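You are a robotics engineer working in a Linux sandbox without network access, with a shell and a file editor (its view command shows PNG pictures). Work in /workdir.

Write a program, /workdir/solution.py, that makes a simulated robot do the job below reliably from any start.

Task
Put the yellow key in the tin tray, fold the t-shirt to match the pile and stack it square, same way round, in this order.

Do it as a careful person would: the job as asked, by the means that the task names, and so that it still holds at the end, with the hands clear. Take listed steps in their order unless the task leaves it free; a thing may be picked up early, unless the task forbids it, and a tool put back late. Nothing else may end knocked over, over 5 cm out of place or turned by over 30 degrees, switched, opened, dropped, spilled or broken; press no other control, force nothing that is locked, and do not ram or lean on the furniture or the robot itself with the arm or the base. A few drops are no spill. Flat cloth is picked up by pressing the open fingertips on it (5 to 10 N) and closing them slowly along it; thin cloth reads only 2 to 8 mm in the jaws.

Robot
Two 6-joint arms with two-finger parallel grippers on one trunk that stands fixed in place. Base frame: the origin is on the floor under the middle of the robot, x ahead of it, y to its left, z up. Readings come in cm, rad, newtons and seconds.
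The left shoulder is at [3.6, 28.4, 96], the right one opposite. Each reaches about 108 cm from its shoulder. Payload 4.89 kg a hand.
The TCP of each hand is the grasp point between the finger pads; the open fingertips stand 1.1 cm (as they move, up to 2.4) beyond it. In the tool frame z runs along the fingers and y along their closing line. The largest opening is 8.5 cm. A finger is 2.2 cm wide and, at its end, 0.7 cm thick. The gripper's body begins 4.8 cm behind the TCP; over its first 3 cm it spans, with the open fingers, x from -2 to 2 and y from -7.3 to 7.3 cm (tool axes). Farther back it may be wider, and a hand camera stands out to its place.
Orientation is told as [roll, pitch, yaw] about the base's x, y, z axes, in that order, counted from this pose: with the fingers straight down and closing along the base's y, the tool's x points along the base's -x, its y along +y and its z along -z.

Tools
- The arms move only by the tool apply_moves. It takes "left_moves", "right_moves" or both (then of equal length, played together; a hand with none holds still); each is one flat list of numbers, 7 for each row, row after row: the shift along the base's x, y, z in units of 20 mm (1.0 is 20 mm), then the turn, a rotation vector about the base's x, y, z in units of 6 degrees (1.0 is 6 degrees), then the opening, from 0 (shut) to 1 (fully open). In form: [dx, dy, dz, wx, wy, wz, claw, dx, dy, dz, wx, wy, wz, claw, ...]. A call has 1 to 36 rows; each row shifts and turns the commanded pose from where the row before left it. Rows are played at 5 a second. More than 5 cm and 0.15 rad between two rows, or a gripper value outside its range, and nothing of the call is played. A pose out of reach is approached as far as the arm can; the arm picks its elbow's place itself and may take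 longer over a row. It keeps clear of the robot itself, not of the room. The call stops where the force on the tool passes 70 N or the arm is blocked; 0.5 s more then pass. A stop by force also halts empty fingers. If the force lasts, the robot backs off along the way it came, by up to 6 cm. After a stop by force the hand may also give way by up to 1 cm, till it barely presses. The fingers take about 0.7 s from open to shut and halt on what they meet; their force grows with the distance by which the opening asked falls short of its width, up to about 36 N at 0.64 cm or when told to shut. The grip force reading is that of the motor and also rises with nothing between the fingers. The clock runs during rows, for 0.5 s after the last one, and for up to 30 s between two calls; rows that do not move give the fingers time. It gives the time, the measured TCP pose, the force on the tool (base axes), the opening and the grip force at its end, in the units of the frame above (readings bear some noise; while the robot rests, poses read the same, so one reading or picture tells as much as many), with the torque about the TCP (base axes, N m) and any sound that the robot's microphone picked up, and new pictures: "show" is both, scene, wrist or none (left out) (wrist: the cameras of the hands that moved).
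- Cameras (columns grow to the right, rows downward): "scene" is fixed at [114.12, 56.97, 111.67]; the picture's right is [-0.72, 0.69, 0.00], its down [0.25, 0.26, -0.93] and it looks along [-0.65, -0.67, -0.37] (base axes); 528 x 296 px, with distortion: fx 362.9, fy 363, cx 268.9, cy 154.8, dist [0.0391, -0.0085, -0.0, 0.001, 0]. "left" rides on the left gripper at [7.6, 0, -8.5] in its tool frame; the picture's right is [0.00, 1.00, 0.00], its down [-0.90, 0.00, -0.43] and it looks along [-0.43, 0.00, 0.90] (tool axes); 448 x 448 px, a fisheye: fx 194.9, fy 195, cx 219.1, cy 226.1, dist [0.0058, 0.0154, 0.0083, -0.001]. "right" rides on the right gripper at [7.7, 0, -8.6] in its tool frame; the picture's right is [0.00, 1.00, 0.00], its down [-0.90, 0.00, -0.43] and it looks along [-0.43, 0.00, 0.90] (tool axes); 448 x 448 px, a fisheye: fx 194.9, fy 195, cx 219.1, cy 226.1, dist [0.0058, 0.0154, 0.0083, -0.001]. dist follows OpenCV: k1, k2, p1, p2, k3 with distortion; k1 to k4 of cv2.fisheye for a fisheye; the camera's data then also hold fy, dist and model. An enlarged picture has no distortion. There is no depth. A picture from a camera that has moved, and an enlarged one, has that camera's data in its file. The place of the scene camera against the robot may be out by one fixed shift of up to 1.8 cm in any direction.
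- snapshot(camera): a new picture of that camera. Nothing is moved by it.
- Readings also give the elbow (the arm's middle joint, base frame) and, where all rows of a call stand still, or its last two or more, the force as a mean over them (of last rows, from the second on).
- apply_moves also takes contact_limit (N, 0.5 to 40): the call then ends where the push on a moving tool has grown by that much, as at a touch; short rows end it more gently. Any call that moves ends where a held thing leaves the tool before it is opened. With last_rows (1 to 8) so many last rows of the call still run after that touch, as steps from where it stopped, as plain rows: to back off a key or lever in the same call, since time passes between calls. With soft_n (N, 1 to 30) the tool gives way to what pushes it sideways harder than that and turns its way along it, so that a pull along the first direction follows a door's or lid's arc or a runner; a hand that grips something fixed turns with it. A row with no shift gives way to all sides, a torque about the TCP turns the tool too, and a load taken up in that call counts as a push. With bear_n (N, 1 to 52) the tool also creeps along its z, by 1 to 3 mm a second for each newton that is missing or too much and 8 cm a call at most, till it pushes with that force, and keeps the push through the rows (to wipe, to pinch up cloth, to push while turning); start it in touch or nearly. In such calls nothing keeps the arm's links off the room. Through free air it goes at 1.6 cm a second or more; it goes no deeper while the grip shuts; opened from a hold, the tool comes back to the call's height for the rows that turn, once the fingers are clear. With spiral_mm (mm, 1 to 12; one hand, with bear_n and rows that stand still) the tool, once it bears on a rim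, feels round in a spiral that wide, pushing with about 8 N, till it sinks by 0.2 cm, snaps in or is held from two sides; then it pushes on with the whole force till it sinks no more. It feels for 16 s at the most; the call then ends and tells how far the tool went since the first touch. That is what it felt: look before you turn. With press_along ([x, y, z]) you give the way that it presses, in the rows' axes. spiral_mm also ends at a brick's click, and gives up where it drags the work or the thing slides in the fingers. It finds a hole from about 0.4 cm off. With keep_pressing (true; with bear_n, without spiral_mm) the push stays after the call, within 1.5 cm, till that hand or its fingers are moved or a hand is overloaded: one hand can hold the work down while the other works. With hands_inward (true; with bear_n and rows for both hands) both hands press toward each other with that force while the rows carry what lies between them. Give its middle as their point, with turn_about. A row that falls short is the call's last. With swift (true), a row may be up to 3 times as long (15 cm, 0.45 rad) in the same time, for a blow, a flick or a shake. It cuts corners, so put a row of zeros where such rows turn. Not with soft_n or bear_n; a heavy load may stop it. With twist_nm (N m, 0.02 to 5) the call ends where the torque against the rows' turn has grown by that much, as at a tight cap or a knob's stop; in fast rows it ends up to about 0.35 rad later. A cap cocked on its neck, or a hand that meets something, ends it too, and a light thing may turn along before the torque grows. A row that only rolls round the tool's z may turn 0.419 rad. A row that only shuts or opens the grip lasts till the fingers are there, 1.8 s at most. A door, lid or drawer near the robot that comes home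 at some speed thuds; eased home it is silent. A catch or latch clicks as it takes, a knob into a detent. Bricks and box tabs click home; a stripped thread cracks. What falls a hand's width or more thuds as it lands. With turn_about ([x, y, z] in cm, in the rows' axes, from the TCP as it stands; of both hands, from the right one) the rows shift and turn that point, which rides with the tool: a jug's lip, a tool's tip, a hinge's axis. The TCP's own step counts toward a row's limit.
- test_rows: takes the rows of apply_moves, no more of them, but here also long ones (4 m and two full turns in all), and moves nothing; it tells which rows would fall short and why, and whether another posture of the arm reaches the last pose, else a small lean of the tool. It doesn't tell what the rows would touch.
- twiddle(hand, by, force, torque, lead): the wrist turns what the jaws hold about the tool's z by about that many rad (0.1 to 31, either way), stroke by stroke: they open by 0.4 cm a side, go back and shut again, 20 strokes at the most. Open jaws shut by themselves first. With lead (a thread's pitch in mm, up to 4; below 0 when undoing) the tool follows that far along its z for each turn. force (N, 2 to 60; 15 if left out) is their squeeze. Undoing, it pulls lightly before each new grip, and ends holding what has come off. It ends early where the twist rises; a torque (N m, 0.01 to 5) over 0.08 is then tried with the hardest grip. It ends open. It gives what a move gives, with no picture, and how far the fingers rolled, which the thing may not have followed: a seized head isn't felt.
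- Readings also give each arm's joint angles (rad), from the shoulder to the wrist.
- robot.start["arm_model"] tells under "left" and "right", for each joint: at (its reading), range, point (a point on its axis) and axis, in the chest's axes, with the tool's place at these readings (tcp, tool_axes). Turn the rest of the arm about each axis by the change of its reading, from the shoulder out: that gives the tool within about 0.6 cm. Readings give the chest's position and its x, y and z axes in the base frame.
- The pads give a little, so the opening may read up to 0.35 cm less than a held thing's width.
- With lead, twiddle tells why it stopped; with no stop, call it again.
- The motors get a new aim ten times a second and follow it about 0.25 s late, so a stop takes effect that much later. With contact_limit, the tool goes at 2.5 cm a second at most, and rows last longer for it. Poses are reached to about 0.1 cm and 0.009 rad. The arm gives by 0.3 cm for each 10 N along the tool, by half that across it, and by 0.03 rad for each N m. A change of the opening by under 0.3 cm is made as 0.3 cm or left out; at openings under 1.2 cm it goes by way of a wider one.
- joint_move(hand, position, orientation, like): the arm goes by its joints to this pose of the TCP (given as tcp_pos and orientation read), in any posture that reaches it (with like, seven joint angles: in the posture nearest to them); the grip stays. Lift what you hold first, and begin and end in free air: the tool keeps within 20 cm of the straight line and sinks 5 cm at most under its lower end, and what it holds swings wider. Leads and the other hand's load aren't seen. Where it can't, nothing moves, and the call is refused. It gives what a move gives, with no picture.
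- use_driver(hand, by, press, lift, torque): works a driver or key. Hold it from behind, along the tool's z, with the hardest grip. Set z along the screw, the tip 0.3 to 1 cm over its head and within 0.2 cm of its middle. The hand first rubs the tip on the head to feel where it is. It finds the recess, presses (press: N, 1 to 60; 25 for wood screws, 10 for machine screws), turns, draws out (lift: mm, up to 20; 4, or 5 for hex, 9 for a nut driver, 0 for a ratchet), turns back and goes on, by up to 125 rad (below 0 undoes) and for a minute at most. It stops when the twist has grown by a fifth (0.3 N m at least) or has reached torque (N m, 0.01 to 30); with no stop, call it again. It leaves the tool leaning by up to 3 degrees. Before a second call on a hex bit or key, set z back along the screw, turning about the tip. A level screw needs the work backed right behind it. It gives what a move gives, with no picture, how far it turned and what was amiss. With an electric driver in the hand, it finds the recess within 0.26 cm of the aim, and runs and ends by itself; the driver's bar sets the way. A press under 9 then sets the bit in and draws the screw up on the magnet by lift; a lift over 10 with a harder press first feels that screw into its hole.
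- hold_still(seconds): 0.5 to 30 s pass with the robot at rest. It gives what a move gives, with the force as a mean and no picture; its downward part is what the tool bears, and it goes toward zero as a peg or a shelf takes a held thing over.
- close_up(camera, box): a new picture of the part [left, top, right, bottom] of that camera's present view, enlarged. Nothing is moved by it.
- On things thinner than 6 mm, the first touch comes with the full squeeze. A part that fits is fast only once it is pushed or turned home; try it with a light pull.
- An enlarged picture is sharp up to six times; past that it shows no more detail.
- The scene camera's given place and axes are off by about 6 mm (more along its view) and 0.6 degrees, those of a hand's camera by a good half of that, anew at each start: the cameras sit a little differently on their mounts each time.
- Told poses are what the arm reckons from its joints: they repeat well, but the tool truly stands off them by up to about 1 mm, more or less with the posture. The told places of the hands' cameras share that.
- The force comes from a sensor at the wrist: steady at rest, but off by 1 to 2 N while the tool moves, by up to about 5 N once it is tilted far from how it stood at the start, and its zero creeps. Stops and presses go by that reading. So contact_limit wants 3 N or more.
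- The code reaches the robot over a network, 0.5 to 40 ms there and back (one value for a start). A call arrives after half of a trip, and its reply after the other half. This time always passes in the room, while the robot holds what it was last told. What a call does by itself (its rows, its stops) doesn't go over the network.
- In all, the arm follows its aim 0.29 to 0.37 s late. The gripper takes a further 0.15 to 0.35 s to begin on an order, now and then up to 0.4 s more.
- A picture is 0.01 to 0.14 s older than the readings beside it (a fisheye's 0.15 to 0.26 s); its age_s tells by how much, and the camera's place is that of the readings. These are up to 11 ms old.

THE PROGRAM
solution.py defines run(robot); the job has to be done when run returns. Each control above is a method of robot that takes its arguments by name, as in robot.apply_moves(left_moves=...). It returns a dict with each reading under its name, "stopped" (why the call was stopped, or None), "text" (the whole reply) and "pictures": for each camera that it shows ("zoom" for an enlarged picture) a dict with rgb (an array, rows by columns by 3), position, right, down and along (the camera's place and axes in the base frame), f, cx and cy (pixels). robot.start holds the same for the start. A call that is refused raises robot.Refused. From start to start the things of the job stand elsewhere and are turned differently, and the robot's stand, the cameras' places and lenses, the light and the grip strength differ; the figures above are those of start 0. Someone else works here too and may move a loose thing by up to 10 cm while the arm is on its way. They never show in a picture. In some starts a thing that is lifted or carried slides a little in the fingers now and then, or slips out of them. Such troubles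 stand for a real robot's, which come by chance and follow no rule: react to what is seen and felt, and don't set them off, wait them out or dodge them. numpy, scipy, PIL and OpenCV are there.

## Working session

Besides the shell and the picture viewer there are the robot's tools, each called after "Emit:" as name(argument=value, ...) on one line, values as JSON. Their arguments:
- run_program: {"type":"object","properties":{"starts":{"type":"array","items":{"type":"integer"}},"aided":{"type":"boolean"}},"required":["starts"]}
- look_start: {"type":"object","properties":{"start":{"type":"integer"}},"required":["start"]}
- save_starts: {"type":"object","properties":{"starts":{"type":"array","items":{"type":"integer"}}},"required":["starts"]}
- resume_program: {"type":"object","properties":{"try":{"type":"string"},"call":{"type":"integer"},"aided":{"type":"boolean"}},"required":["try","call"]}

Start 0 reads:
time: 0.0
left_tcp_pos: [52.24, 20.47, 106.99]
left_orientation: [0.002, -0.001, 0.002]
left_wrist_force: [0.0, 0.0, 0.0]
left_ft_torque: [0.0, 0.0, 0.0]
left_finger_gap: 8.5
left_finger_force: 0.0
left_joint angles: [0.171, 0.016, 0.0, 1.742, 1.759, 1.573, 0.171]
left_elbow: [6.61, 41.2, 138.5]
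right_tcp_pos: [51.11, -22.94, 106.31]
right_orientation: [0.0, 0.0, 0.0]
right_wrist_force: [0.0, 0.0, 0.0]
right_ft_torque: [0.0, 0.0, 0.0]
right_finger_gap: 8.5
right_finger_force: 0.0
right_joint angles: [0.122, -0.03, 0.0, 1.805, 1.775, 1.571, 0.124]
right_elbow: [4.69, -41.5, 138.51]
chest position: [0.01, -0.01, 96.01]
chest axes: [[1.0, -0.0002, 0.0], [0.0002, 1.0, 0.0], [0.0, 0.0, 1.0]]
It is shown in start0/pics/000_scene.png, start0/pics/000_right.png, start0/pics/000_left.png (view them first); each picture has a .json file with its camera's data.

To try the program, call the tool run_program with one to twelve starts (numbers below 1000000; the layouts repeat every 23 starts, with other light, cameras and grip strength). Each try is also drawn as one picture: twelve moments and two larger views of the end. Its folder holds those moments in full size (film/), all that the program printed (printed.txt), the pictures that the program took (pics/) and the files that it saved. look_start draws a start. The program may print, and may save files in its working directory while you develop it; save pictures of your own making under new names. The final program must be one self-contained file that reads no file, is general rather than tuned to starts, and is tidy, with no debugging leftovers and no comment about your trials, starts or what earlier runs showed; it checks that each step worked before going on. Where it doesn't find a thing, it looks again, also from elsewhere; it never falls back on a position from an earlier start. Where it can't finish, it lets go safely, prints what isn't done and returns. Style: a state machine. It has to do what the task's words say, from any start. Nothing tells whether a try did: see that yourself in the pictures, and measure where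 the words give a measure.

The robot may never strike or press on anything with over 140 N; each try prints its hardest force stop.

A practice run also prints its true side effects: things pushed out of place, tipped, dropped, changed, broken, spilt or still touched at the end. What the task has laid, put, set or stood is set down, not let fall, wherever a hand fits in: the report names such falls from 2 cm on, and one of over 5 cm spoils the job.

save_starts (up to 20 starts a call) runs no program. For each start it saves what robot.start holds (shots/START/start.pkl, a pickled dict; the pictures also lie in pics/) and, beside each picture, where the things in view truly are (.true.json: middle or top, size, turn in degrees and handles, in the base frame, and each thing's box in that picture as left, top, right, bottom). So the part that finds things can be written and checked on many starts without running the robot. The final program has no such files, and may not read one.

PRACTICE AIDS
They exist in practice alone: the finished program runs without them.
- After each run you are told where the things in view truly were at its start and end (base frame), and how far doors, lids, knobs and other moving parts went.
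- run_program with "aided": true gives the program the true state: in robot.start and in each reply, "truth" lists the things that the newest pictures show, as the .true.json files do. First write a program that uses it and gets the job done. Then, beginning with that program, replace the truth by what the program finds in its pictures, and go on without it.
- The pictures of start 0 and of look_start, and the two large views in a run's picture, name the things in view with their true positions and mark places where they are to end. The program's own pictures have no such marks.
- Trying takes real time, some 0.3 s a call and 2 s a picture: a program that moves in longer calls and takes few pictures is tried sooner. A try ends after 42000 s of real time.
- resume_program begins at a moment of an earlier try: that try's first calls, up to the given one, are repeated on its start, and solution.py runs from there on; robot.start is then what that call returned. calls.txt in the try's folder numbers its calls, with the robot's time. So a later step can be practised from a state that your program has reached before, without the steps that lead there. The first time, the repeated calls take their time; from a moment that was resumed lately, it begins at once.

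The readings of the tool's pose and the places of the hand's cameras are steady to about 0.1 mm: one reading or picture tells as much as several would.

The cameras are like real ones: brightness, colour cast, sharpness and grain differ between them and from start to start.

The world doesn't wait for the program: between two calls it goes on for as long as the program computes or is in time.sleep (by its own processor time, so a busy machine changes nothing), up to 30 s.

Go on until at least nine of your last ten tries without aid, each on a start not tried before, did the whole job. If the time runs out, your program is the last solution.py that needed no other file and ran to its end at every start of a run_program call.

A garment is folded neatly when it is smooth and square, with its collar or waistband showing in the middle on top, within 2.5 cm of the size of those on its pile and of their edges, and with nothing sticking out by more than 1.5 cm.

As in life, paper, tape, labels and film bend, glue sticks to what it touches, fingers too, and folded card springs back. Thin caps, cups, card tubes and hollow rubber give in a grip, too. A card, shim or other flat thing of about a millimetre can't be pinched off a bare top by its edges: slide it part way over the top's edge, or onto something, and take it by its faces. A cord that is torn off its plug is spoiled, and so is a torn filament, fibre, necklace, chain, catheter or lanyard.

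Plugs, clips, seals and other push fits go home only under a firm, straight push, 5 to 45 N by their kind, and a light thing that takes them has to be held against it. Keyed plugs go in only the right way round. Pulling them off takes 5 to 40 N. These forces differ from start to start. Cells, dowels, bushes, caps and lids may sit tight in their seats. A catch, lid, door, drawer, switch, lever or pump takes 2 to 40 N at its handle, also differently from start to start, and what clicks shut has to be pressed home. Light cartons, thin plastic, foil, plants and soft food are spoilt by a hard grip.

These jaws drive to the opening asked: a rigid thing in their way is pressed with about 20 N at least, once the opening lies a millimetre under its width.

```bash
cd /workdir; ls -laR . | head -50; cat start0/pics/*.json; nproc; free -g; python3 -c "import numpy, scipy, cv2, PIL; print(numpy.__version__, scipy.__version__, cv2.__version__, PIL.__version__)"; python3 --version; pip list 2>/dev/null
```

```text
.:
total 16
drwxr-xr-x  4 agent agent 4096 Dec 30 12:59 .
drwxr-xr-x 22 root  root  4096 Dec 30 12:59 ..
drwxr-xr-x  2 agent agent 4096 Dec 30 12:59 pics
drwxr-xr-x  3 agent agent 4096 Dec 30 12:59 start0

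./pics:
total 8
drwxr-xr-x 2 agent agent 4096 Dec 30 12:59 .
drwxr-xr-x 4 agent agent 4096 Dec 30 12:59 ..

./start0:
total 12
drwxr-xr-x 3 agent agent 4096 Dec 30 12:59 .
drwxr-xr-x 4 agent agent 4096 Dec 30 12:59 ..
drwxr-xr-x 2 agent agent 4096 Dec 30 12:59 pics

./start0/pics:
total 764
drwxr-xr-x 2 agent agent   4096 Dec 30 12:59 .
drwxr-xr-x 3 agent agent   4096 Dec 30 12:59 ..
-rw-r--r-- 1 agent agent    265 Jan  1  1970 000_left.json
-rw-r--r-- 1 agent agent 236858 Jan  1  1970 000_left.png
-rw-r--r-- 1 agent agent    271 Jan  1  1970 000_right.json
-rw-r--r-- 1 agent agent 291545 Jan  1  1970 000_right.png
-rw-r--r-- 1 agent agent    271 Jan  1  1970 000_scene.json
-rw-r--r-- 1 agent agent 227510 Jan  1  1970 000_scene.png
{"position": [44.58, 20.45, 115.52], "right": [-0.0003, 1.0, 0.0005], "down": [0.902, 0.0001, 0.4319], "along": [0.4319, 0.0006, -0.902], "f": 194.9, "cx": 219.1, "cy": 226.1, "fy": 195.0, "dist": [0.0058, 0.0154, 0.0083, -0.001], "model": "fisheye", "age_s": 0.25}{"position": [43.44, -22.93, 114.99], "right": [0.0014, 1.0, -0.0006], "down": [0.9024, -0.0011, 0.4308], "along": [0.4308, -0.0011, -0.9024], "f": 194.9, "cx": 219.1, "cy": 226.1, "fy": 195.0, "dist": [0.0058, 0.0154, 0.0083, -0.001], "model": "fisheye", "age_s": 0.212}{"position": [114.12, 56.97, 111.67], "right": [-0.7199, 0.694, 0.0], "down": [0.2549, 0.2644, -0.9301], "along": [-0.6455, -0.6696, -0.3673], "f": 362.9, "cx": 268.9, "cy": 154.8, "fy": 363.0, "dist": [0.0391, -0.0085, -0.0, 0.001, 0], "model": "radial", "age_s": 0.019}2
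               total        used        free      shared  buff/cache   available
Mem:               3           0           3           0           0           3
Swap:              0           0           0
2.3.5 1.16.1 4.12.0 12.3.0
Python 3.13.15
```

View /workdir/start0/pics/000_scene.png

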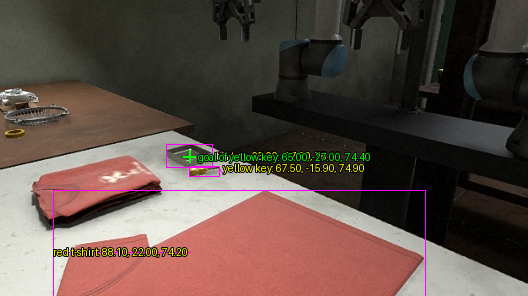

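View /workdir/start0/pics/000_left.png

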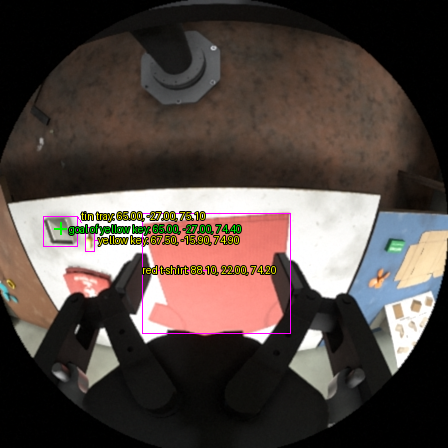

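View /workdir/start0/pics/000_right.png

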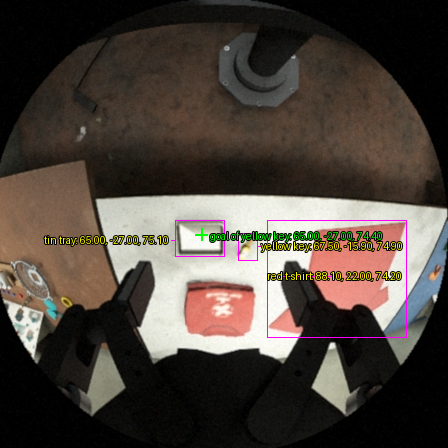

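Emit:
save_starts(starts=[0,1,2,3,4,5,6,7,8,9,10,11])

```text
shots/0: start.pkl, pics/000_scene.true.json, pics/000_right.true.json, pics/000_left.true.json
shots/1: start.pkl, pics/000_scene.true.json, pics/000_right.true.json, pics/000_left.true.json
shots/2: start.pkl, pics/000_scene.true.json, pics/000_right.true.json, pics/000_left.true.json
shots/3: start.pkl, pics/000_scene.true.json, pics/000_right.true.json, pics/000_left.true.json
shots/4: start.pkl, pics/000_scene.true.json, pics/000_right.true.json, pics/000_left.true.json
shots/5: start.pkl, pics/000_scene.true.json, pics/000_right.true.json, pics/000_left.true.json
shots/6: start.pkl, pics/000_scene.true.json, pics/000_right.true.json, pics/000_left.true.json
shots/7: start.pkl, pics/000_scene.true.json, pics/000_right.true.json, pics/000_left.true.json
shots/8: start.pkl, pics/000_scene.true.json, pics/000_right.true.json, pics/000_left.true.json
shots/9: start.pkl, pics/000_scene.true.json, pics/000_right.true.json, pics/000_left.true.json
shots/10: start.pkl, pics/000_scene.true.json, pics/000_right.true.json, pics/000_left.true.json
shots/11: start.pkl, pics/000_scene.true.json, pics/000_right.true.json, pics/000_left.true.json
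```

Emit:
save_starts(starts=[12,13,14,15,16,17,18,19,20,21,22])

```text
shots/12: start.pkl, pics/000_scene.true.json, pics/000_right.true.json, pics/000_left.true.json
shots/13: start.pkl, pics/000_scene.true.json, pics/000_right.true.json, pics/000_left.true.json
shots/14: start.pkl, pics/000_scene.true.json, pics/000_right.true.json, pics/000_left.true.json
shots/15: start.pkl, pics/000_scene.true.json, pics/000_right.true.json, pics/000_left.true.json
shots/16: start.pkl, pics/000_scene.true.json, pics/000_right.true.json, pics/000_left.true.json
shots/17: start.pkl, pics/000_scene.true.json, pics/000_right.true.json, pics/000_left.true.json
shots/18: start.pkl, pics/000_scene.true.json, pics/000_right.true.json, pics/000_left.true.json
shots/19: start.pkl, pics/000_scene.true.json, pics/000_right.true.json, pics/000_left.true.json
shots/20: start.pkl, pics/000_scene.true.json, pics/000_right.true.json, pics/000_left.true.json
shots/21: start.pkl, pics/000_scene.true.json, pics/000_right.true.json, pics/000_left.true.json
shots/22: start.pkl, pics/000_scene.true.json, pics/000_right.true.json, pics/000_left.true.json
```

```bash
cd /workdir; ls -R shots/0; cat shots/0/pics/*.true.json; python3 -c "
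import pickle
d=pickle.load(open('shots/0/start.pkl','rb'))
for k,v in d.items():
    if k=='pictures':
        for c,p in v.items():
            print(c,{a:(b.shape if a=='rgb' else b) for a,b in p.items()})
    else: print(k,':',v)
"
```

```text
shots/0:
pics
start.pkl

shots/0/pics:
000_left.json
000_left.png
000_left.true.json
000_right.json
000_right.png
000_right.true.json
000_scene.json
000_scene.png
000_scene.true.json
{"time_s": 0.0, "things": [{"name": "yellow key", "centre": [67.5, -15.9, 74.9], "size": [2.0, 7.8, 1.7], "yaw": 66.0, "tilt": 3, "foot_top_z": [73.9, 75.9], "box": [85, 227, 94, 251]}, {"name": "key tray", "top": [65.0, -27.0, 74.4], "size": [10.4, 7.9], "yaw": -90.0}, {"name": "red t-shirt", "centre": [88.1, 22.0, 74.2], "corners": [[102.8, -4.4, 74.3], [98.8, 50.3, 74.3], [60.9, 38.3, 74.3], [63.5, 2.0, 74.2]], "top_z": 74.8, "own_corners": [[63.5, 2.0, 74.2], [60.9, 38.3, 74.3], [98.8, 50.3, 74.3], [102.8, -4.4, 74.3]], "lies_open": 1.0, "neck": [110.4, 23.7, 74.2], "box": [142, 213, 290, 333]}, {"name": "tin tray", "centre": [65.0, -27.0, 75.1], "size": [11.0, 8.5, 2.2], "yaw": -90.0, "tilt": 0, "foot_top_z": [74.0, 76.2], "box": [43, 216, 77, 246]}]}{"time_s": 0.0, "things": [{"name": "yellow key", "centre": [67.5, -15.9, 74.9], "size": [2.0, 7.8, 1.7], "yaw": 66.0, "tilt": 3, "foot_top_z": [73.9, 75.9], "box": [238, 233, 257, 260]}, {"name": "key tray", "top": [65.0, -27.0, 74.4], "size": [10.4, 7.9], "yaw": -90.0}, {"name": "red t-shirt", "centre": [88.1, 22.0, 74.2], "corners": [[102.8, -4.4, 74.3], [98.8, 50.3, 74.3], [60.9, 38.3, 74.3], [63.5, 2.0, 74.2]], "top_z": 74.8, "own_corners": [[63.5, 2.0, 74.2], [60.9, 38.3, 74.3], [98.8, 50.3, 74.3], [102.8, -4.4, 74.3]], "lies_open": 1.0, "neck": [110.4, 23.7, 74.2], "box": [267, 220, 406, 337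]}, {"name": "tin tray", "centre": [65.0, -27.0, 75.1], "size": [11.0, 8.5, 2.2], "yaw": -90.0, "tilt": 0, "foot_top_z": [74.0, 76.2], "box": [175, 220, 224, 256]}]}{"time_s": 0.0, "things": [{"name": "yellow key", "centre": [67.5, -15.9, 74.9], "size": [2.0, 7.8, 1.7], "yaw": 66.0, "tilt": 3, "foot_top_z": [73.9, 75.9], "box": [189, 166, 219, 176]}, {"name": "key tray", "top": [65.0, -27.0, 74.4], "size": [10.4, 7.9], "yaw": -90.0}, {"name": "red t-shirt", "centre": [88.1, 22.0, 74.2], "corners": [[102.8, -4.4, 74.3], [98.8, 50.3, 74.3], [60.9, 38.3, 74.3], [63.5, 2.0, 74.2]], "top_z": 74.8, "own_corners": [[63.5, 2.0, 74.2], [60.9, 38.3, 74.3], [98.8, 50.3, 74.3], [102.8, -4.4, 74.3]], "lies_open": 1.0, "neck": [110.4, 23.7, 74.2], "box": [53, 190, 425, 312]}, {"name": "tin tray", "centre": [65.0, -27.0, 75.1], "size": [11.0, 8.5, 2.2], "yaw": -90.0, "tilt": 0, "foot_top_z": [74.0, 76.2], "box": [166, 144, 212, 167]}]}stopped : None
text : time: 0.0
left_tcp_pos: [52.24, 20.47, 106.99]
left_orientation: [0.002, -0.001, 0.002]
left_wrist_force: [0.0, 0.0, 0.0]
left_ft_torque: [0.0, 0.0, 0.0]
left_finger_gap: 8.5
left_finger_force: 0.0
left_joint angles: [0.171, 0.016, 0.0, 1.742, 1.759, 1.573, 0.171]
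left_elbow: [6.61, 41.2, 138.5]
right_tcp_pos: [51.11, -22.94, 106.31]
right_orientation: [0.0, 0.0, 0.0]
right_wrist_force: [0.0, 0.0, 0.0]
right_ft_torque: [0.0, 0.0, 0.0]
right_finger_gap: 8.5
right_finger_force: 0.0
right_joint angles: [0.122, -0.03, 0.0, 1.805, 1.775, 1.571, 0.124]
right_elbow: [4.69, -41.5, 138.51]
chest position: [0.01, -0.01, 96.01]
chest axes: [[1.0, -0.0002, 0.0], [0.0002, 1.0, 0.0], [0.0, 0.0, 1.0]]
time : 0.0
left_tcp_pos : [52.24, 20.47, 106.99]
left_orientation : [0.002, -0.001, 0.002]
left_wrist_force : [0.0, 0.0, 0.0]
left_ft_torque : [0.0, 0.0, 0.0]
left_finger_gap : 8.5
left_finger_force : 0.0
left_joint angles : [0.171, 0.016, 0.0, 1.742, 1.759, 1.573, 0.171]
left_elbow : [6.61, 41.2, 138.5]
right_tcp_pos : [51.11, -22.94, 106.31]
right_orientation : [0.0, 0.0, 0.0]
right_wrist_force : [0.0, 0.0, 0.0]
right_ft_torque : [0.0, 0.0, 0.0]
right_finger_gap : 8.5
right_finger_force : 0.0
right_joint angles : [0.122, -0.03, 0.0, 1.805, 1.775, 1.571, 0.124]
right_elbow : [4.69, -41.5, 138.51]
chest position : [0.01, -0.01, 96.01]
chest axes : [[1.0, -0.0002, 0.0], [0.0002, 1.0, 0.0], [0.0, 0.0, 1.0]]
scene {'position': array([114.12,  56.97, 111.67]), 'right': array([-0.7199,  0.694 ,  0.    ]), 'down': array([ 0.2549,  0.2644, -0.9301]), 'along': array([-0.6455, -0.6696, -0.3673]), 'f': 362.9, 'cx': 268.9, 'cy': 154.8, 'fy': 363.0, 'dist': array([ 0.0391, -0.0085, -0.    ,  0.001 ,  0.    ]), 'model': 'radial', 'age_s': 0.019, 'rgb': (296, 528, 3)}
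right {'position': array([ 43.44, -22.93, 114.99]), 'right': array([ 1.4e-03,  1.0e+00, -6.0e-04]), 'down': array([ 0.9024, -0.0011,  0.4308]), 'along': array([ 0.4308, -0.0011, -0.9024]), 'f': 194.9, 'cx': 219.1, 'cy': 226.1, 'fy': 195.0, 'dist': array([ 0.0058,  0.0154,  0.0083, -0.001 ]), 'model': 'fisheye', 'age_s': 0.212, 'rgb': (448, 448, 3)}
left {'position': array([ 44.58,  20.45, 115.52]), 'right': array([-3.e-04,  1.e+00,  5.e-04]), 'down': array([9.020e-01, 1.000e-04, 4.319e-01]), 'along': array([ 4.319e-01,  6.000e-04, -9.020e-01]), 'f': 194.9, 'cx': 219.1, 'cy': 226.1, 'fy': 195.0, 'dist': array([ 0.0058,  0.0154,  0.0083, -0.001 ]), 'model': 'fisheye', 'age_s': 0.25, 'rgb': (448, 448, 3)}
arm_model : {'left': {'at': [0.17052, 0.01588, 0.0, 1.74271, 1.75947, 1.57202, 0.17174], 'range': [[-2.96706, 2.96706], [-1.65806, 1.95477], [0.0, 0.0], [0.03491, 2.86234], [-1.15192, 4.76475], [-2.96706, 2.96706], [-3.05433, 3.05433]], 'point': [[6.0, 42.0, 0.0], [3.66, 28.4, 0.0], [3.66, 28.4, 0.0], [6.54, 41.2, 42.49], [44.5, 34.66, 35.18], [42.34, 22.15, 35.18], [52.21, 20.46, 25.19]], 'axis': [[0.0, 0.0, -1.0], [0.1697, 0.9855, 0.0], [0.0, 0.0, 0.0], [0.1697, 0.9855, 0.0], [-0.1697, -0.9855, 0.0], [0.9855, -0.1697, 0.001], [-0.0012, -0.001, 1.0]], 'slides': [False, False, False, False, False, False, False], 'tcp': [52.23, 20.47, 10.99], 'tool_axes': [[-1.0, -0.0012, -0.0012], [-0.0012, 1.0, 0.001], [0.0012, 0.001, -1.0]]}, 'right': {'at': [0.12305, -0.02932, 0.0, 1.80484, 1.77483, 1.57062, 0.12339], 'range': [[-2.96706, 2.96706], [-1.65806, 1.95477], [0.0, 0.0], [0.03491, 2.86234], [-1.15192, 4.76475], [-2.96706, 2.96706], [-3.05433, 3.05433]], 'point': [[6.0, -42.0, 0.0], [4.31, -28.3, 0.0], [4.31, -28.3, 0.0], [4.67, -41.46, 42.48], [42.77, -36.75, 34.52], [41.21, -24.14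, 34.52], [51.13, -22.92, 24.51]], 'axis': [[0.0, 0.0, 1.0], [-0.1227, 0.9924, 0.0], [0.0, 0.0, 0.0], [-0.1227, 0.9924, 0.0], [0.1227, -0.9924, 0.0], [-0.9924, -0.1227, 0.0005], [-0.0005, 0.0001, -1.0]], 'slides': [False, False, False, False, False, False, False], 'tcp': [51.12, -22.92, 10.31], 'tool_axes': [[-1.0, 0.0003, 0.0005], [0.0003, 1.0, 0.0001], [-0.0005, 0.0001, -1.0]]}}
```

```bash
cd /workdir; python3 -c "
import pickle, json
for s in range(23):
    d=pickle.load(open(f'shots/{s}/start.pkl','rb'))
    th={}
    for c in ['scene','left','right']:
        for t in json.load(open(f'shots/{s}/pics/000_{c}.true.json'))['things']:
            t.pop('box',None); th[t['name']]=t
    print('---',s,d['left_tcp_pos'],d['right_tcp_pos'],d['chest position'],d['pictures']['scene']['position'],d['pictures']['scene']['along'])
    for n,t in th.items():
        t.pop('corners',None)
        print('   ',t)
"
```

```text
--- 0 [52.24, 20.47, 106.99] [51.11, -22.94, 106.31] [0.01, -0.01, 96.01] [114.12  56.97 111.67] [-0.6455 -0.6696 -0.3673]
    {'name': 'yellow key', 'centre': [67.5, -15.9, 74.9], 'size': [2.0, 7.8, 1.7], 'yaw': 66.0, 'tilt': 3, 'foot_top_z': [73.9, 75.9]}
    {'name': 'key tray', 'top': [65.0, -27.0, 74.4], 'size': [10.4, 7.9], 'yaw': -90.0}
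    {'name': 'red t-shirt', 'centre': [88.1, 22.0, 74.2], 'top_z': 74.8, 'own_corners': [[63.5, 2.0, 74.2], [60.9, 38.3, 74.3], [98.8, 50.3, 74.3], [102.8, -4.4, 74.3]], 'lies_open': 1.0, 'neck': [110.4, 23.7, 74.2]}
    {'name': 'tin tray', 'centre': [65.0, -27.0, 75.1], 'size': [11.0, 8.5, 2.2], 'yaw': -90.0, 'tilt': 0, 'foot_top_z': [74.0, 76.2]}
--- 1 [58.86, 31.19, 104.43] [62.13, -19.33, 104.23] [-0.01, -0.0, 95.99] [ 87.51  73.48 110.87] [-0.3151 -0.8907 -0.3276]
    {'name': 'yellow key', 'centre': [58.7, -4.5, 74.9], 'size': [2.0, 7.8, 1.7], 'yaw': 12.0, 'tilt': 3, 'foot_top_z': [73.9, 75.9]}
    {'name': 'key tray', 'top': [60.0, -22.0, 74.4], 'size': [10.4, 7.9], 'yaw': -90.0}
    {'name': 'red t-shirt', 'centre': [86.5, 21.0, 74.2], 'top_z': 74.7, 'own_corners': [[60.3, 3.1, 74.2], [60.8, 39.6, 74.3], [99.6, 48.2, 74.3], [98.8, -6.7, 74.3]], 'lies_open': 1.0, 'neck': [108.9, 20.7, 74.2]}
    {'name': 'tin tray', 'centre': [60.0, -22.0, 75.1], 'size': [11.0, 8.5, 2.2], 'yaw': -90.0, 'tilt': 0, 'foot_top_z': [74.0, 76.2]}
    {'name': 'folded red t-shirt', 'centre': [85.0, -17.9, 75.0], 'size': [21.5, 24.4, 2.1], 'yaw': -83.0, 'tilt': 0, 'foot_top_z': [73.8, 76.2]}
--- 2 [58.89, 43.19, 103.37] [53.99, -15.06, 99.9] [-0.01, -0.03, 96.0] [ 84.29 -63.42 113.79] [-0.4423  0.822  -0.3589]
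    {'name': 'yellow key', 'centre': [55.8, 2.7, 74.9], 'size': [2.0, 7.8, 1.7], 'yaw': 175.0, 'tilt': 3, 'foot_top_z': [73.9, 75.9]}
    {'name': 'key tray', 'top': [55.0, -17.0, 74.4], 'size': [10.4, 7.9], 'yaw': -90.0}
    {'name': 'red t-shirt', 'centre': [79.2, 31.9, 74.2], 'top_z': 74.7, 'own_corners': [[51.4, 16.6, 74.2], [55.4, 52.8, 74.3], [94.8, 57.8, 74.3], [88.8, 3.2, 74.3]], 'lies_open': 1.0, 'neck': [101.5, 29.5, 74.2]}
    {'name': 'tin tray', 'centre': [55.0, -17.0, 75.1], 'size': [11.0, 8.5, 2.2], 'yaw': -90.0, 'tilt': 0, 'foot_top_z': [74.0, 76.2]}
    {'name': 'folded red t-shirt', 'centre': [81.3, -16.7, 75.0], 'size': [21.5, 24.4, 2.1], 'yaw': -104.0, 'tilt': 0, 'foot_top_z': [73.8, 76.2]}
--- 3 [64.94, 39.62, 101.21] [55.35, -8.83, 100.87] [0.01, 0.0, 96.01] [ 85.41 -61.45 109.69] [-0.4083  0.8652 -0.2911]
    {'name': 'yellow key', 'centre': [59.6, 4.9, 74.9], 'size': [2.0, 7.8, 1.7], 'yaw': 97.0, 'tilt': 3, 'foot_top_z': [73.9, 75.9]}
    {'name': 'key tray', 'top': [57.4, -8.5, 74.4], 'size': [10.4, 7.9], 'yaw': 11.0}
    {'name': 'red t-shirt', 'centre': [80.3, 40.1, 74.2], 'top_z': 74.8, 'own_corners': [[53.4, 23.2, 74.2], [55.3, 59.7, 74.3], [94.4, 66.9, 74.3], [91.6, 12.1, 74.3]], 'lies_open': 1.0, 'neck': [102.7, 39.0, 74.2]}
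    {'name': 'tin tray', 'centre': [57.4, -8.5, 75.1], 'size': [11.0, 8.5, 2.2], 'yaw': 11.0, 'tilt': 0, 'foot_top_z': [74.0, 76.2]}
    {'name': 'folded red t-shirt', 'centre': [82.7, -7.8, 75.0], 'size': [21.5, 24.4, 2.1], 'yaw': -103.0, 'tilt': 0, 'foot_top_z': [73.8, 76.2]}
--- 4 [52.18, 20.38, 107.44] [62.59, -29.27, 100.52] [-0.01, -0.02, 96.0] [ 18.47 -81.04 110.66] [ 0.3654  0.8905 -0.2711]
    {'name': 'yellow key', 'centre': [49.8, -9.5, 74.9], 'size': [2.0, 7.8, 1.7], 'yaw': -152.0, 'tilt': 3, 'foot_top_z': [73.9, 75.9]}
    {'name': 'key tray', 'top': [55.0, -27.0, 74.4], 'size': [10.4, 7.9], 'yaw': -90.0}
    {'name': 'red t-shirt', 'centre': [78.4, 20.3, 74.2], 'top_z': 74.7, 'own_corners': [[50.5, 5.2, 74.2], [54.7, 41.4, 74.2], [94.2, 46.1, 74.3], [87.8, -8.5, 74.3]], 'lies_open': 1.0, 'neck': [100.6, 17.7, 74.2]}
    {'name': 'tin tray', 'centre': [55.0, -27.0, 75.1], 'size': [11.0, 8.5, 2.2], 'yaw': -90.0, 'tilt': 0, 'foot_top_z': [74.0, 76.2]}
    {'name': 'folded red t-shirt', 'centre': [85.8, -23.9, 75.0], 'size': [21.5, 24.4, 2.1], 'yaw': -110.0, 'tilt': 0, 'foot_top_z': [73.8, 76.2]}
--- 5 [51.52, 32.08, 102.78] [55.28, -9.48, 97.6] [-0.02, 0.02, 95.99] [ 95.02  85.26 112.  ] [-0.3992 -0.8401 -0.3673]
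    {'name': 'yellow key', 'centre': [62.5, 2.3, 74.9], 'size': [2.0, 7.8, 1.7], 'yaw': 111.0, 'tilt': 3, 'foot_top_z': [73.9, 75.9]}
    {'name': 'key tray', 'top': [65.0, -12.0, 74.4], 'size': [10.4, 7.9], 'yaw': -90.0}
    {'name': 'red t-shirt', 'centre': [88.0, 38.8, 74.2], 'top_z': 74.7, 'own_corners': [[59.0, 25.9, 74.2], [66.0, 61.7, 74.3], [105.7, 63.3, 74.3], [95.2, 9.4, 74.3]], 'lies_open': 1.0, 'neck': [110.0, 34.5, 74.2]}
    {'name': 'tin tray', 'centre': [65.0, -12.0, 75.1], 'size': [11.0, 8.5, 2.2], 'yaw': -90.0, 'tilt': 0, 'foot_top_z': [74.0, 76.2]}
    {'name': 'folded red t-shirt', 'centre': [89.8, -10.8, 75.0], 'size': [21.5, 24.4, 2.1], 'yaw': -106.0, 'tilt': 0, 'foot_top_z': [73.8, 76.2]}
--- 6 [71.66, 34.21, 100.16] [54.35, -13.84, 105.84] [-0.0, 0.01, 95.99] [104.02 -60.61 106.61] [-0.5838  0.7734 -0.2469]
    {'name': 'yellow key', 'centre': [62.8, -4.1, 74.9], 'size': [2.0, 7.8, 1.7], 'yaw': -139.0, 'tilt': 3, 'foot_top_z': [73.9, 75.9]}
    {'name': 'key tray', 'top': [60.0, -17.0, 74.4], 'size': [10.4, 7.9], 'yaw': -90.0}
    {'name': 'red t-shirt', 'centre': [81.3, 33.8, 74.2], 'top_z': 74.7, 'own_corners': [[53.5, 18.4, 74.2], [57.4, 54.7, 74.3], [96.8, 59.7, 74.3], [91.0, 5.1, 74.3]], 'lies_open': 1.0, 'neck': [103.6, 31.4, 74.2]}
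    {'name': 'tin tray', 'centre': [60.0, -17.0, 75.1], 'size': [11.0, 8.5, 2.2], 'yaw': -90.0, 'tilt': 0, 'foot_top_z': [74.0, 76.2]}
    {'name': 'folded red t-shirt', 'centre': [87.3, -18.0, 77.1], 'size': [21.5, 24.4, 2.1], 'yaw': -92.0, 'tilt': 0, 'foot_top_z': [76.1, 78.1]}
--- 7 [62.47, 26.36, 105.19] [54.61, -12.76, 101.26] [-0.01, -0.0, 96.0] [103.03 -65.35 118.7 ] [-0.5398  0.7472 -0.3878]
    {'name': 'yellow key', 'centre': [60.9, -5.4, 74.9], 'size': [2.0, 7.8, 1.7], 'yaw': -78.0, 'tilt': 3, 'foot_top_z': [73.9, 75.9]}
    {'name': 'key tray', 'top': [60.0, -22.0, 74.4], 'size': [10.4, 7.9], 'yaw': -90.0}
    {'name': 'red t-shirt', 'centre': [84.8, 27.8, 74.2], 'top_z': 74.7, 'own_corners': [[58.2, 10.6, 74.2], [59.5, 47.0, 74.3], [98.5, 54.8, 74.3], [96.5, 0.0, 74.3]], 'lies_open': 1.0, 'neck': [107.2, 27.0, 74.2]}
    {'name': 'tin tray', 'centre': [60.0, -22.0, 75.1], 'size': [11.0, 8.5, 2.2], 'yaw': -90.0, 'tilt': 0, 'foot_top_z': [74.0, 76.2]}
    {'name': 'folded red t-shirt', 'centre': [82.1, -17.1, 75.0], 'size': [21.5, 24.4, 2.1], 'yaw': -86.0, 'tilt': 0, 'foot_top_z': [73.8, 76.2]}
--- 8 [54.27, 35.92, 100.81] [55.47, -8.18, 97.5] [0.01, 0.01, 95.99] [ 72.66 -66.39 121.46] [-0.1888  0.8826 -0.4305]
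    {'name': 'yellow key', 'centre': [69.5, 9.0, 74.9], 'size': [2.0, 7.8, 1.7], 'yaw': 40.0, 'tilt': 3, 'foot_top_z': [73.9, 75.9]}
    {'name': 'key tray', 'top': [65.0, -12.0, 74.4], 'size': [10.4, 7.9], 'yaw': -90.0}
    {'name': 'red t-shirt', 'centre': [90.3, 34.3, 74.2], 'top_z': 74.7, 'own_corners': [[63.1, 18.0, 74.2], [65.7, 54.4, 74.3], [105.0, 60.8, 74.3], [100.9, 6.0, 74.3]], 'lies_open': 1.0, 'neck': [112.6, 32.7, 74.2]}
    {'name': 'tin tray', 'centre': [65.0, -12.0, 75.1], 'size': [11.0, 8.5, 2.2], 'yaw': -90.0, 'tilt': 0, 'foot_top_z': [74.0, 76.2]}
    {'name': 'folded red t-shirt', 'centre': [89.3, -10.3, 75.0], 'size': [21.5, 24.4, 2.1], 'yaw': -108.0, 'tilt': 0, 'foot_top_z': [73.8, 76.2]}
--- 9 [56.26, 42.93, 104.55] [67.12, -17.66, 99.18] [-0.01, 0.01, 95.99] [105.31  70.35 119.64] [-0.5951 -0.6658 -0.4501]
    {'name': 'yellow key', 'centre': [61.2, 6.1, 74.9], 'size': [2.0, 7.8, 1.7], 'yaw': -34.0, 'tilt': 3, 'foot_top_z': [73.9, 75.9]}
    {'name': 'key tray', 'top': [60.0, -17.0, 74.4], 'size': [10.4, 7.9], 'yaw': -90.0}
    {'name': 'red t-shirt', 'centre': [80.6, 33.4, 74.2], 'top_z': 74.7, 'own_corners': [[54.9, 14.8, 74.2], [54.4, 51.3, 74.3], [92.9, 61.0, 74.3], [93.7, 6.1, 74.3]], 'lies_open': 1.0, 'neck': [103.0, 33.7, 74.2]}
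    {'name': 'tin tray', 'centre': [60.0, -17.0, 75.1], 'size': [11.0, 8.5, 2.2], 'yaw': -90.0, 'tilt': 0, 'foot_top_z': [74.0, 76.2]}
    {'name': 'folded red t-shirt', 'centre': [86.5, -14.7, 75.0], 'size': [21.5, 24.4, 2.1], 'yaw': -111.0, 'tilt': 0, 'foot_top_z': [73.8, 76.2]}
--- 10 [52.04, 20.71, 99.97] [62.79, -22.46, 98.64] [0.01, 0.01, 96.01] [ 84.65 -76.13 109.58] [-0.3208  0.8997 -0.2959]
    {'name': 'yellow key', 'centre': [68.4, -6.5, 74.9], 'size': [2.0, 7.8, 1.7], 'yaw': -78.0, 'tilt': 3, 'foot_top_z': [73.9, 75.9]}
    {'name': 'key tray', 'top': [65.0, -22.0, 74.4], 'size': [10.4, 7.9], 'yaw': -90.0}
    {'name': 'red t-shirt', 'centre': [82.9, 25.1, 74.2], 'top_z': 74.7, 'own_corners': [[57.3, 6.4, 74.2], [56.6, 42.9, 74.3], [95.1, 52.8, 74.3], [96.1, -2.1, 74.3]], 'lies_open': 1.0, 'neck': [105.3, 25.5, 74.2]}
    {'name': 'tin tray', 'centre': [65.0, -22.0, 75.1], 'size': [11.0, 8.5, 2.2], 'yaw': -90.0, 'tilt': 0, 'foot_top_z': [74.0, 76.2]}
    {'name': 'folded red t-shirt', 'centre': [85.0, -22.6, 75.0], 'size': [21.5, 24.4, 2.1], 'yaw': -92.0, 'tilt': 0, 'foot_top_z': [73.8, 76.2]}
--- 11 [58.61, 27.86, 97.59] [56.39, -24.14, 103.92] [-0.0, -0.01, 96.0] [  4.47 -58.89 112.54] [ 0.6842  0.6715 -0.2847]
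    {'name': 'yellow key', 'centre': [60.2, -10.1, 74.9], 'size': [2.0, 7.8, 1.7], 'yaw': 3.0, 'tilt': 3, 'foot_top_z': [73.9, 75.9]}
    {'name': 'key tray', 'top': [60.0, -22.0, 74.4], 'size': [10.4, 7.9], 'yaw': -90.0}
    {'name': 'red t-shirt', 'centre': [83.2, 28.0, 74.2], 'top_z': 74.7, 'own_corners': [[56.6, 10.7, 74.2], [57.9, 47.1, 74.3], [96.9, 54.9, 74.3], [94.9, 0.1, 74.3]], 'lies_open': 1.0, 'neck': [105.6, 27.1, 74.2]}
    {'name': 'tin tray', 'centre': [60.0, -22.0, 75.1], 'size': [11.0, 8.5, 2.2], 'yaw': -90.0, 'tilt': 0, 'foot_top_z': [74.0, 76.2]}
    {'name': 'folded red t-shirt', 'centre': [85.0, -18.3, 75.0], 'size': [21.5, 24.4, 2.1], 'yaw': -112.0, 'tilt': 0, 'foot_top_z': [73.8, 76.2]}
--- 12 [55.62, 38.85, 102.7] [59.86, -15.27, 102.64] [0.02, 0.0, 95.99] [ 17.49 -61.14 115.34] [ 0.4722  0.8158 -0.3339]
    {'name': 'yellow key', 'centre': [57.2, 2.5, 74.9], 'size': [2.0, 7.8, 1.7], 'yaw': -94.0, 'tilt': 3, 'foot_top_z': [73.9, 75.9]}
    {'name': 'key tray', 'top': [60.0, -17.0, 74.4], 'size': [10.4, 7.9], 'yaw': -90.0}
    {'name': 'red t-shirt', 'centre': [80.7, 34.6, 74.2], 'top_z': 74.7, 'own_corners': [[54.8, 16.3, 74.2], [54.7, 52.7, 74.3], [93.3, 62.1, 74.3], [93.5, 7.2, 74.3]], 'lies_open': 1.0, 'neck': [103.1, 34.7, 74.2]}
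    {'name': 'tin tray', 'centre': [60.0, -17.0, 75.1], 'size': [11.0, 8.5, 2.2], 'yaw': -90.0, 'tilt': 0, 'foot_top_z': [74.0, 76.2]}
    {'name': 'folded red t-shirt', 'centre': [87.3, -17.2, 75.0], 'size': [21.5, 24.4, 2.1], 'yaw': -83.0, 'tilt': 0, 'foot_top_z': [73.8, 76.2]}
--- 13 [59.6, 27.51, 101.17] [62.23, -18.74, 101.05] [-0.0, 0.01, 96.01] [117.49  57.34 122.03] [-0.6134 -0.6156 -0.4948]
    {'name': 'yellow key', 'centre': [74.3, -2.8, 74.9], 'size': [2.0, 7.8, 1.7], 'yaw': -87.0, 'tilt': 3, 'foot_top_z': [73.9, 75.9]}
    {'name': 'key tray', 'top': [70.0, -27.0, 74.4], 'size': [10.4, 7.9], 'yaw': -90.0}
    {'name': 'red t-shirt', 'centre': [93.1, 25.1, 74.2], 'top_z': 74.7, 'own_corners': [[63.5, 13.7, 74.2], [72.3, 49.0, 74.3], [112.0, 48.6, 74.3], [98.7, -4.6, 74.3]], 'lies_open': 1.0, 'neck': [114.8, 19.6, 74.2]}
    {'name': 'tin tray', 'centre': [70.0, -27.0, 75.1], 'size': [11.0, 8.5, 2.2], 'yaw': -90.0, 'tilt': 0, 'foot_top_z': [74.0, 76.2]}
    {'name': 'folded red t-shirt', 'centre': [91.7, -31.8, 75.0], 'size': [21.5, 24.4, 2.1], 'yaw': -101.0, 'tilt': 0, 'foot_top_z': [73.8, 76.2]}
--- 14 [54.5, 35.98, 101.04] [54.48, -13.08, 102.22] [0.0, -0.01, 95.99] [ 94.26 -71.38 104.06] [-0.3768  0.899  -0.2232]
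    {'name': 'yellow key', 'centre': [67.3, -0.2, 74.9], 'size': [2.0, 7.8, 1.7], 'yaw': 131.0, 'tilt': 3, 'foot_top_z': [73.9, 75.9]}
    {'name': 'key tray', 'top': [70.0, -17.0, 74.4], 'size': [10.4, 7.9], 'yaw': -90.0}
    {'name': 'red t-shirt', 'centre': [93.3, 34.6, 74.2], 'top_z': 74.7, 'own_corners': [[65.2, 19.8, 74.2], [69.9, 56.0, 74.3], [109.4, 60.2, 74.3], [102.4, 5.7, 74.3]], 'lies_open': 1.0, 'neck': [115.5, 31.7, 74.2]}
    {'name': 'tin tray', 'centre': [70.0, -17.0, 75.1], 'size': [11.0, 8.5, 2.2], 'yaw': -90.0, 'tilt': 0, 'foot_top_z': [74.0, 76.2]}
--- 15 [52.9, 31.73, 104.3] [59.69, -26.23, 101.32] [0.0, -0.01, 95.99] [104.87  95.71 134.33] [-0.4356 -0.7891 -0.433 ]
    {'name': 'yellow key', 'centre': [60.9, -8.1, 74.9], 'size': [2.0, 7.8, 1.7], 'yaw': 20.0, 'tilt': 3, 'foot_top_z': [73.9, 75.9]}
    {'name': 'key tray', 'top': [60.0, -22.0, 74.4], 'size': [10.4, 7.9], 'yaw': -90.0}
    {'name': 'red t-shirt', 'centre': [77.4, 25.1, 74.2], 'top_z': 74.7, 'own_corners': [[51.9, 6.2, 74.2], [51.0, 42.7, 74.3], [89.4, 52.9, 74.3], [90.8, -2.0, 74.3]], 'lies_open': 1.0, 'neck': [99.8, 25.7, 74.2]}
    {'name': 'tin tray', 'centre': [60.0, -22.0, 75.1], 'size': [11.0, 8.5, 2.2], 'yaw': -90.0, 'tilt': 0, 'foot_top_z': [74.0, 76.2]}
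    {'name': 'folded red t-shirt', 'centre': [85.0, -22.4, 75.0], 'size': [21.5, 24.4, 2.1], 'yaw': -109.0, 'tilt': 0, 'foot_top_z': [73.8, 76.2]}
--- 16 [70.47, 26.53, 101.75] [63.96, -29.27, 97.96] [-0.0, -0.0, 95.99] [ 31.84 -73.68 121.94] [ 0.256   0.8614 -0.4386]
    {'name': 'yellow key', 'centre': [54.5, -4.2, 74.9], 'size': [2.0, 7.8, 1.7], 'yaw': 170.0, 'tilt': 3, 'foot_top_z': [73.9, 75.9]}
    {'name': 'key tray', 'top': [55.0, -27.0, 74.4], 'size': [10.4, 7.9], 'yaw': -90.0}
    {'name': 'red t-shirt', 'centre': [76.1, 20.8, 74.2], 'top_z': 74.7, 'own_corners': [[50.3, 2.3, 74.2], [50.0, 38.8, 74.3], [88.5, 48.4, 74.3], [89.1, -6.5, 74.3]], 'lies_open': 1.0, 'neck': [98.5, 21.0, 74.2]}
    {'name': 'tin tray', 'centre': [55.0, -27.0, 75.1], 'size': [11.0, 8.5, 2.2], 'yaw': -90.0, 'tilt': 0, 'foot_top_z': [74.0, 76.2]}
    {'name': 'folded red t-shirt', 'centre': [80.3, -27.7, 75.0], 'size': [21.5, 24.4, 2.1], 'yaw': -79.0, 'tilt': 0, 'foot_top_z': [73.8, 76.2]}
--- 17 [59.05, 20.46, 97.67] [69.19, -38.5, 107.2] [-0.01, -0.01, 95.99] [ 15.81 -74.76 119.54] [ 0.5876  0.7214 -0.3663]
    {'name': 'yellow key', 'centre': [67.9, -19.0, 74.9], 'size': [2.0, 7.8, 1.7], 'yaw': 48.0, 'tilt': 3, 'foot_top_z': [73.9, 75.9]}
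    {'name': 'key tray', 'top': [60.0, -32.0, 74.4], 'size': [10.4, 7.9], 'yaw': -90.0}
    {'name': 'red t-shirt', 'centre': [83.6, 19.0, 74.2], 'top_z': 74.7, 'own_corners': [[56.3, 2.8, 74.2], [59.1, 39.1, 74.3], [98.3, 45.4, 74.3], [94.2, -9.3, 74.3]], 'lies_open': 1.0, 'neck': [105.9, 17.3, 74.2]}
    {'name': 'tin tray', 'centre': [60.0, -32.0, 75.1], 'size': [11.0, 8.5, 2.2], 'yaw': -90.0, 'tilt': 0, 'foot_top_z': [74.0, 76.2]}
    {'name': 'folded red t-shirt', 'centre': [94.0, -27.7, 75.0], 'size': [21.5, 24.4, 2.1], 'yaw': -87.0, 'tilt': 0, 'foot_top_z': [73.8, 76.2]}
--- 18 [69.14, 20.85, 97.53] [69.6, -33.24, 100.29] [0.01, 0.0, 96.02] [ 28.81 -75.69 121.72] [ 0.3941  0.8208 -0.4136]
    {'name': 'yellow key', 'centre': [60.3, -18.5, 74.9], 'size': [2.0, 7.8, 1.7], 'yaw': 97.0, 'tilt': 3, 'foot_top_z': [73.9, 75.9]}
    {'name': 'key tray', 'top': [59.6, -29.1, 74.4], 'size': [10.4, 7.9], 'yaw': -141.0}
    {'name': 'red t-shirt', 'centre': [79.0, 18.0, 74.2], 'top_z': 74.7, 'own_corners': [[54.3, -1.8, 74.2], [51.9, 34.6, 74.3], [89.9, 46.2, 74.3], [93.4, -8.5, 74.3]], 'lies_open': 1.0, 'neck': [101.4, 19.5, 74.2]}
    {'name': 'tin tray', 'centre': [59.6, -29.1, 75.1], 'size': [11.0, 8.5, 2.2], 'yaw': -141.0, 'tilt': 0, 'foot_top_z': [74.0, 76.2]}
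    {'name': 'folded red t-shirt', 'centre': [89.8, -30.8, 75.0], 'size': [21.5, 24.4, 2.1], 'yaw': -94.0, 'tilt': 0, 'foot_top_z': [73.8, 76.2]}
--- 19 [63.41, 21.35, 103.83] [57.25, -30.38, 100.71] [0.01, -0.01, 96.01] [ 96.1  -74.09 117.46] [-0.469   0.7976 -0.3793]
    {'name': 'yellow key', 'centre': [63.8, -14.2, 74.9], 'size': [2.0, 7.8, 1.7], 'yaw': -135.0, 'tilt': 3, 'foot_top_z': [73.9, 75.9]}
    {'name': 'key tray', 'top': [60.0, -27.0, 74.4], 'size': [10.4, 7.9], 'yaw': -90.0}
    {'name': 'red t-shirt', 'centre': [83.9, 25.5, 74.2], 'top_z': 74.7, 'own_corners': [[55.7, 11.0, 74.2], [60.7, 47.1, 74.3], [100.2, 50.9, 74.3], [92.7, -3.5, 74.3]], 'lies_open': 1.0, 'neck': [106.1, 22.4, 74.2]}
    {'name': 'tin tray', 'centre': [60.0, -27.0, 75.1], 'size': [11.0, 8.5, 2.2], 'yaw': -90.0, 'tilt': 0, 'foot_top_z': [74.0, 76.2]}
    {'name': 'folded red t-shirt', 'centre': [87.5, -23.1, 75.0], 'size': [21.5, 24.4, 2.1], 'yaw': -89.0, 'tilt': 0, 'foot_top_z': [73.8, 76.2]}
--- 20 [51.1, 23.19, 107.33] [63.34, -26.56, 107.76] [-0.01, -0.0, 95.99] [ 90.32 -78.78 115.21] [-0.369   0.8573 -0.359 ]
    {'name': 'yellow key', 'centre': [60.3, -4.4, 74.9], 'size': [2.0, 7.8, 1.7], 'yaw': 10.0, 'tilt': 3, 'foot_top_z': [73.9, 75.9]}
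    {'name': 'key tray', 'top': [65.0, -27.0, 74.4], 'size': [10.4, 7.9], 'yaw': -90.0}
    {'name': 'red t-shirt', 'centre': [86.3, 26.0, 74.2], 'top_z': 74.8, 'own_corners': [[63.9, 3.5, 74.2], [57.5, 39.4, 74.3], [94.0, 55.3, 74.3], [103.6, 1.2, 74.3]], 'lies_open': 1.0, 'neck': [108.3, 30.0, 74.2]}
    {'name': 'tin tray', 'centre': [65.0, -27.0, 75.1], 'size': [11.0, 8.5, 2.2], 'yaw': -90.0, 'tilt': 0, 'foot_top_z': [74.0, 76.2]}
    {'name': 'folded red t-shirt', 'centre': [87.5, -25.1, 75.0], 'size': [21.5, 24.4, 2.1], 'yaw': -117.0, 'tilt': 0, 'foot_top_z': [73.8, 76.2]}
--- 21 [57.36, 32.34, 104.12] [57.63, -20.2, 101.79] [0.01, 0.01, 95.99] [  3.91 -55.97 111.86] [ 0.7151  0.6342 -0.2939]
    {'name': 'yellow key', 'centre': [67.2, -3.7, 74.9], 'size': [2.0, 7.8, 1.7], 'yaw': -78.0, 'tilt': 3, 'foot_top_z': [73.9, 75.9]}
    {'name': 'key tray', 'top': [60.0, -27.0, 74.4], 'size': [10.4, 7.9], 'yaw': -90.0}
    {'name': 'red t-shirt', 'centre': [76.6, 23.6, 74.2], 'top_z': 74.8, 'own_corners': [[50.7, 5.3, 74.2], [50.6, 41.7, 74.3], [89.2, 51.1, 74.3], [89.4, -3.8, 74.3]], 'lies_open': 1.0, 'neck': [99.0, 23.7, 74.2]}
    {'name': 'tin tray', 'centre': [60.0, -27.0, 75.1], 'size': [11.0, 8.5, 2.2], 'yaw': -90.0, 'tilt': 0, 'foot_top_z': [74.0, 76.2]}
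    {'name': 'folded red t-shirt', 'centre': [91.0, -22.5, 75.0], 'size': [21.5, 24.4, 2.1], 'yaw': -83.0, 'tilt': 0, 'foot_top_z': [73.8, 76.2]}
--- 22 [54.62, 27.89, 97.77] [59.69, -30.65, 106.11] [0.01, -0.0, 96.01] [ 19.2   69.44 109.68] [ 0.4607 -0.8548 -0.2388]
    {'name': 'yellow key', 'centre': [57.2, -12.0, 74.9], 'size': [2.0, 7.8, 1.7], 'yaw': -127.0, 'tilt': 3, 'foot_top_z': [73.9, 75.9]}
    {'name': 'key tray', 'top': [55.0, -27.0, 74.4], 'size': [10.4, 7.9], 'yaw': -90.0}
    {'name': 'red t-shirt', 'centre': [80.1, 23.1, 74.2], 'top_z': 74.7, 'own_corners': [[55.7, 2.7, 74.2], [52.7, 39.1, 74.3], [90.5, 51.5, 74.3], [95.0, -3.2, 74.3]], 'lies_open': 1.0, 'neck': [102.4, 24.9, 74.2]}
    {'name': 'tin tray', 'centre': [55.0, -27.0, 75.1], 'size': [11.0, 8.5, 2.2], 'yaw': -90.0, 'tilt': 0, 'foot_top_z': [74.0, 76.2]}
    {'name': 'folded red t-shirt', 'centre': [82.3, -27.8, 75.0], 'size': [21.5, 24.4, 2.1], 'yaw': -80.0, 'tilt': 0, 'foot_top_z': [73.8, 76.2]}
```

```bash
cd /workdir; mkdir -p view; python3 -c "
import pickle, numpy as np
from PIL import Image, ImageDraw
for g in range(4):
    im=Image.new('RGB',(3*528,2*296))
    for i,s in enumerate(range(g*6,min(23,g*6+6))):
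        d=pickle.load(open(f'shots/{s}/start.pkl','rb'))
        a=Image.fromarray(d['pictures']['scene']['rgb']).resize((528,296))
        ImageDraw.Draw(a).text((5,5),str(s),fill=(255,255,0))
        im.paste(a,((i%3)*528,(i//3)*296))
    im.save(f'view/scene{g}.png')
"
```

```text
(no output)
```

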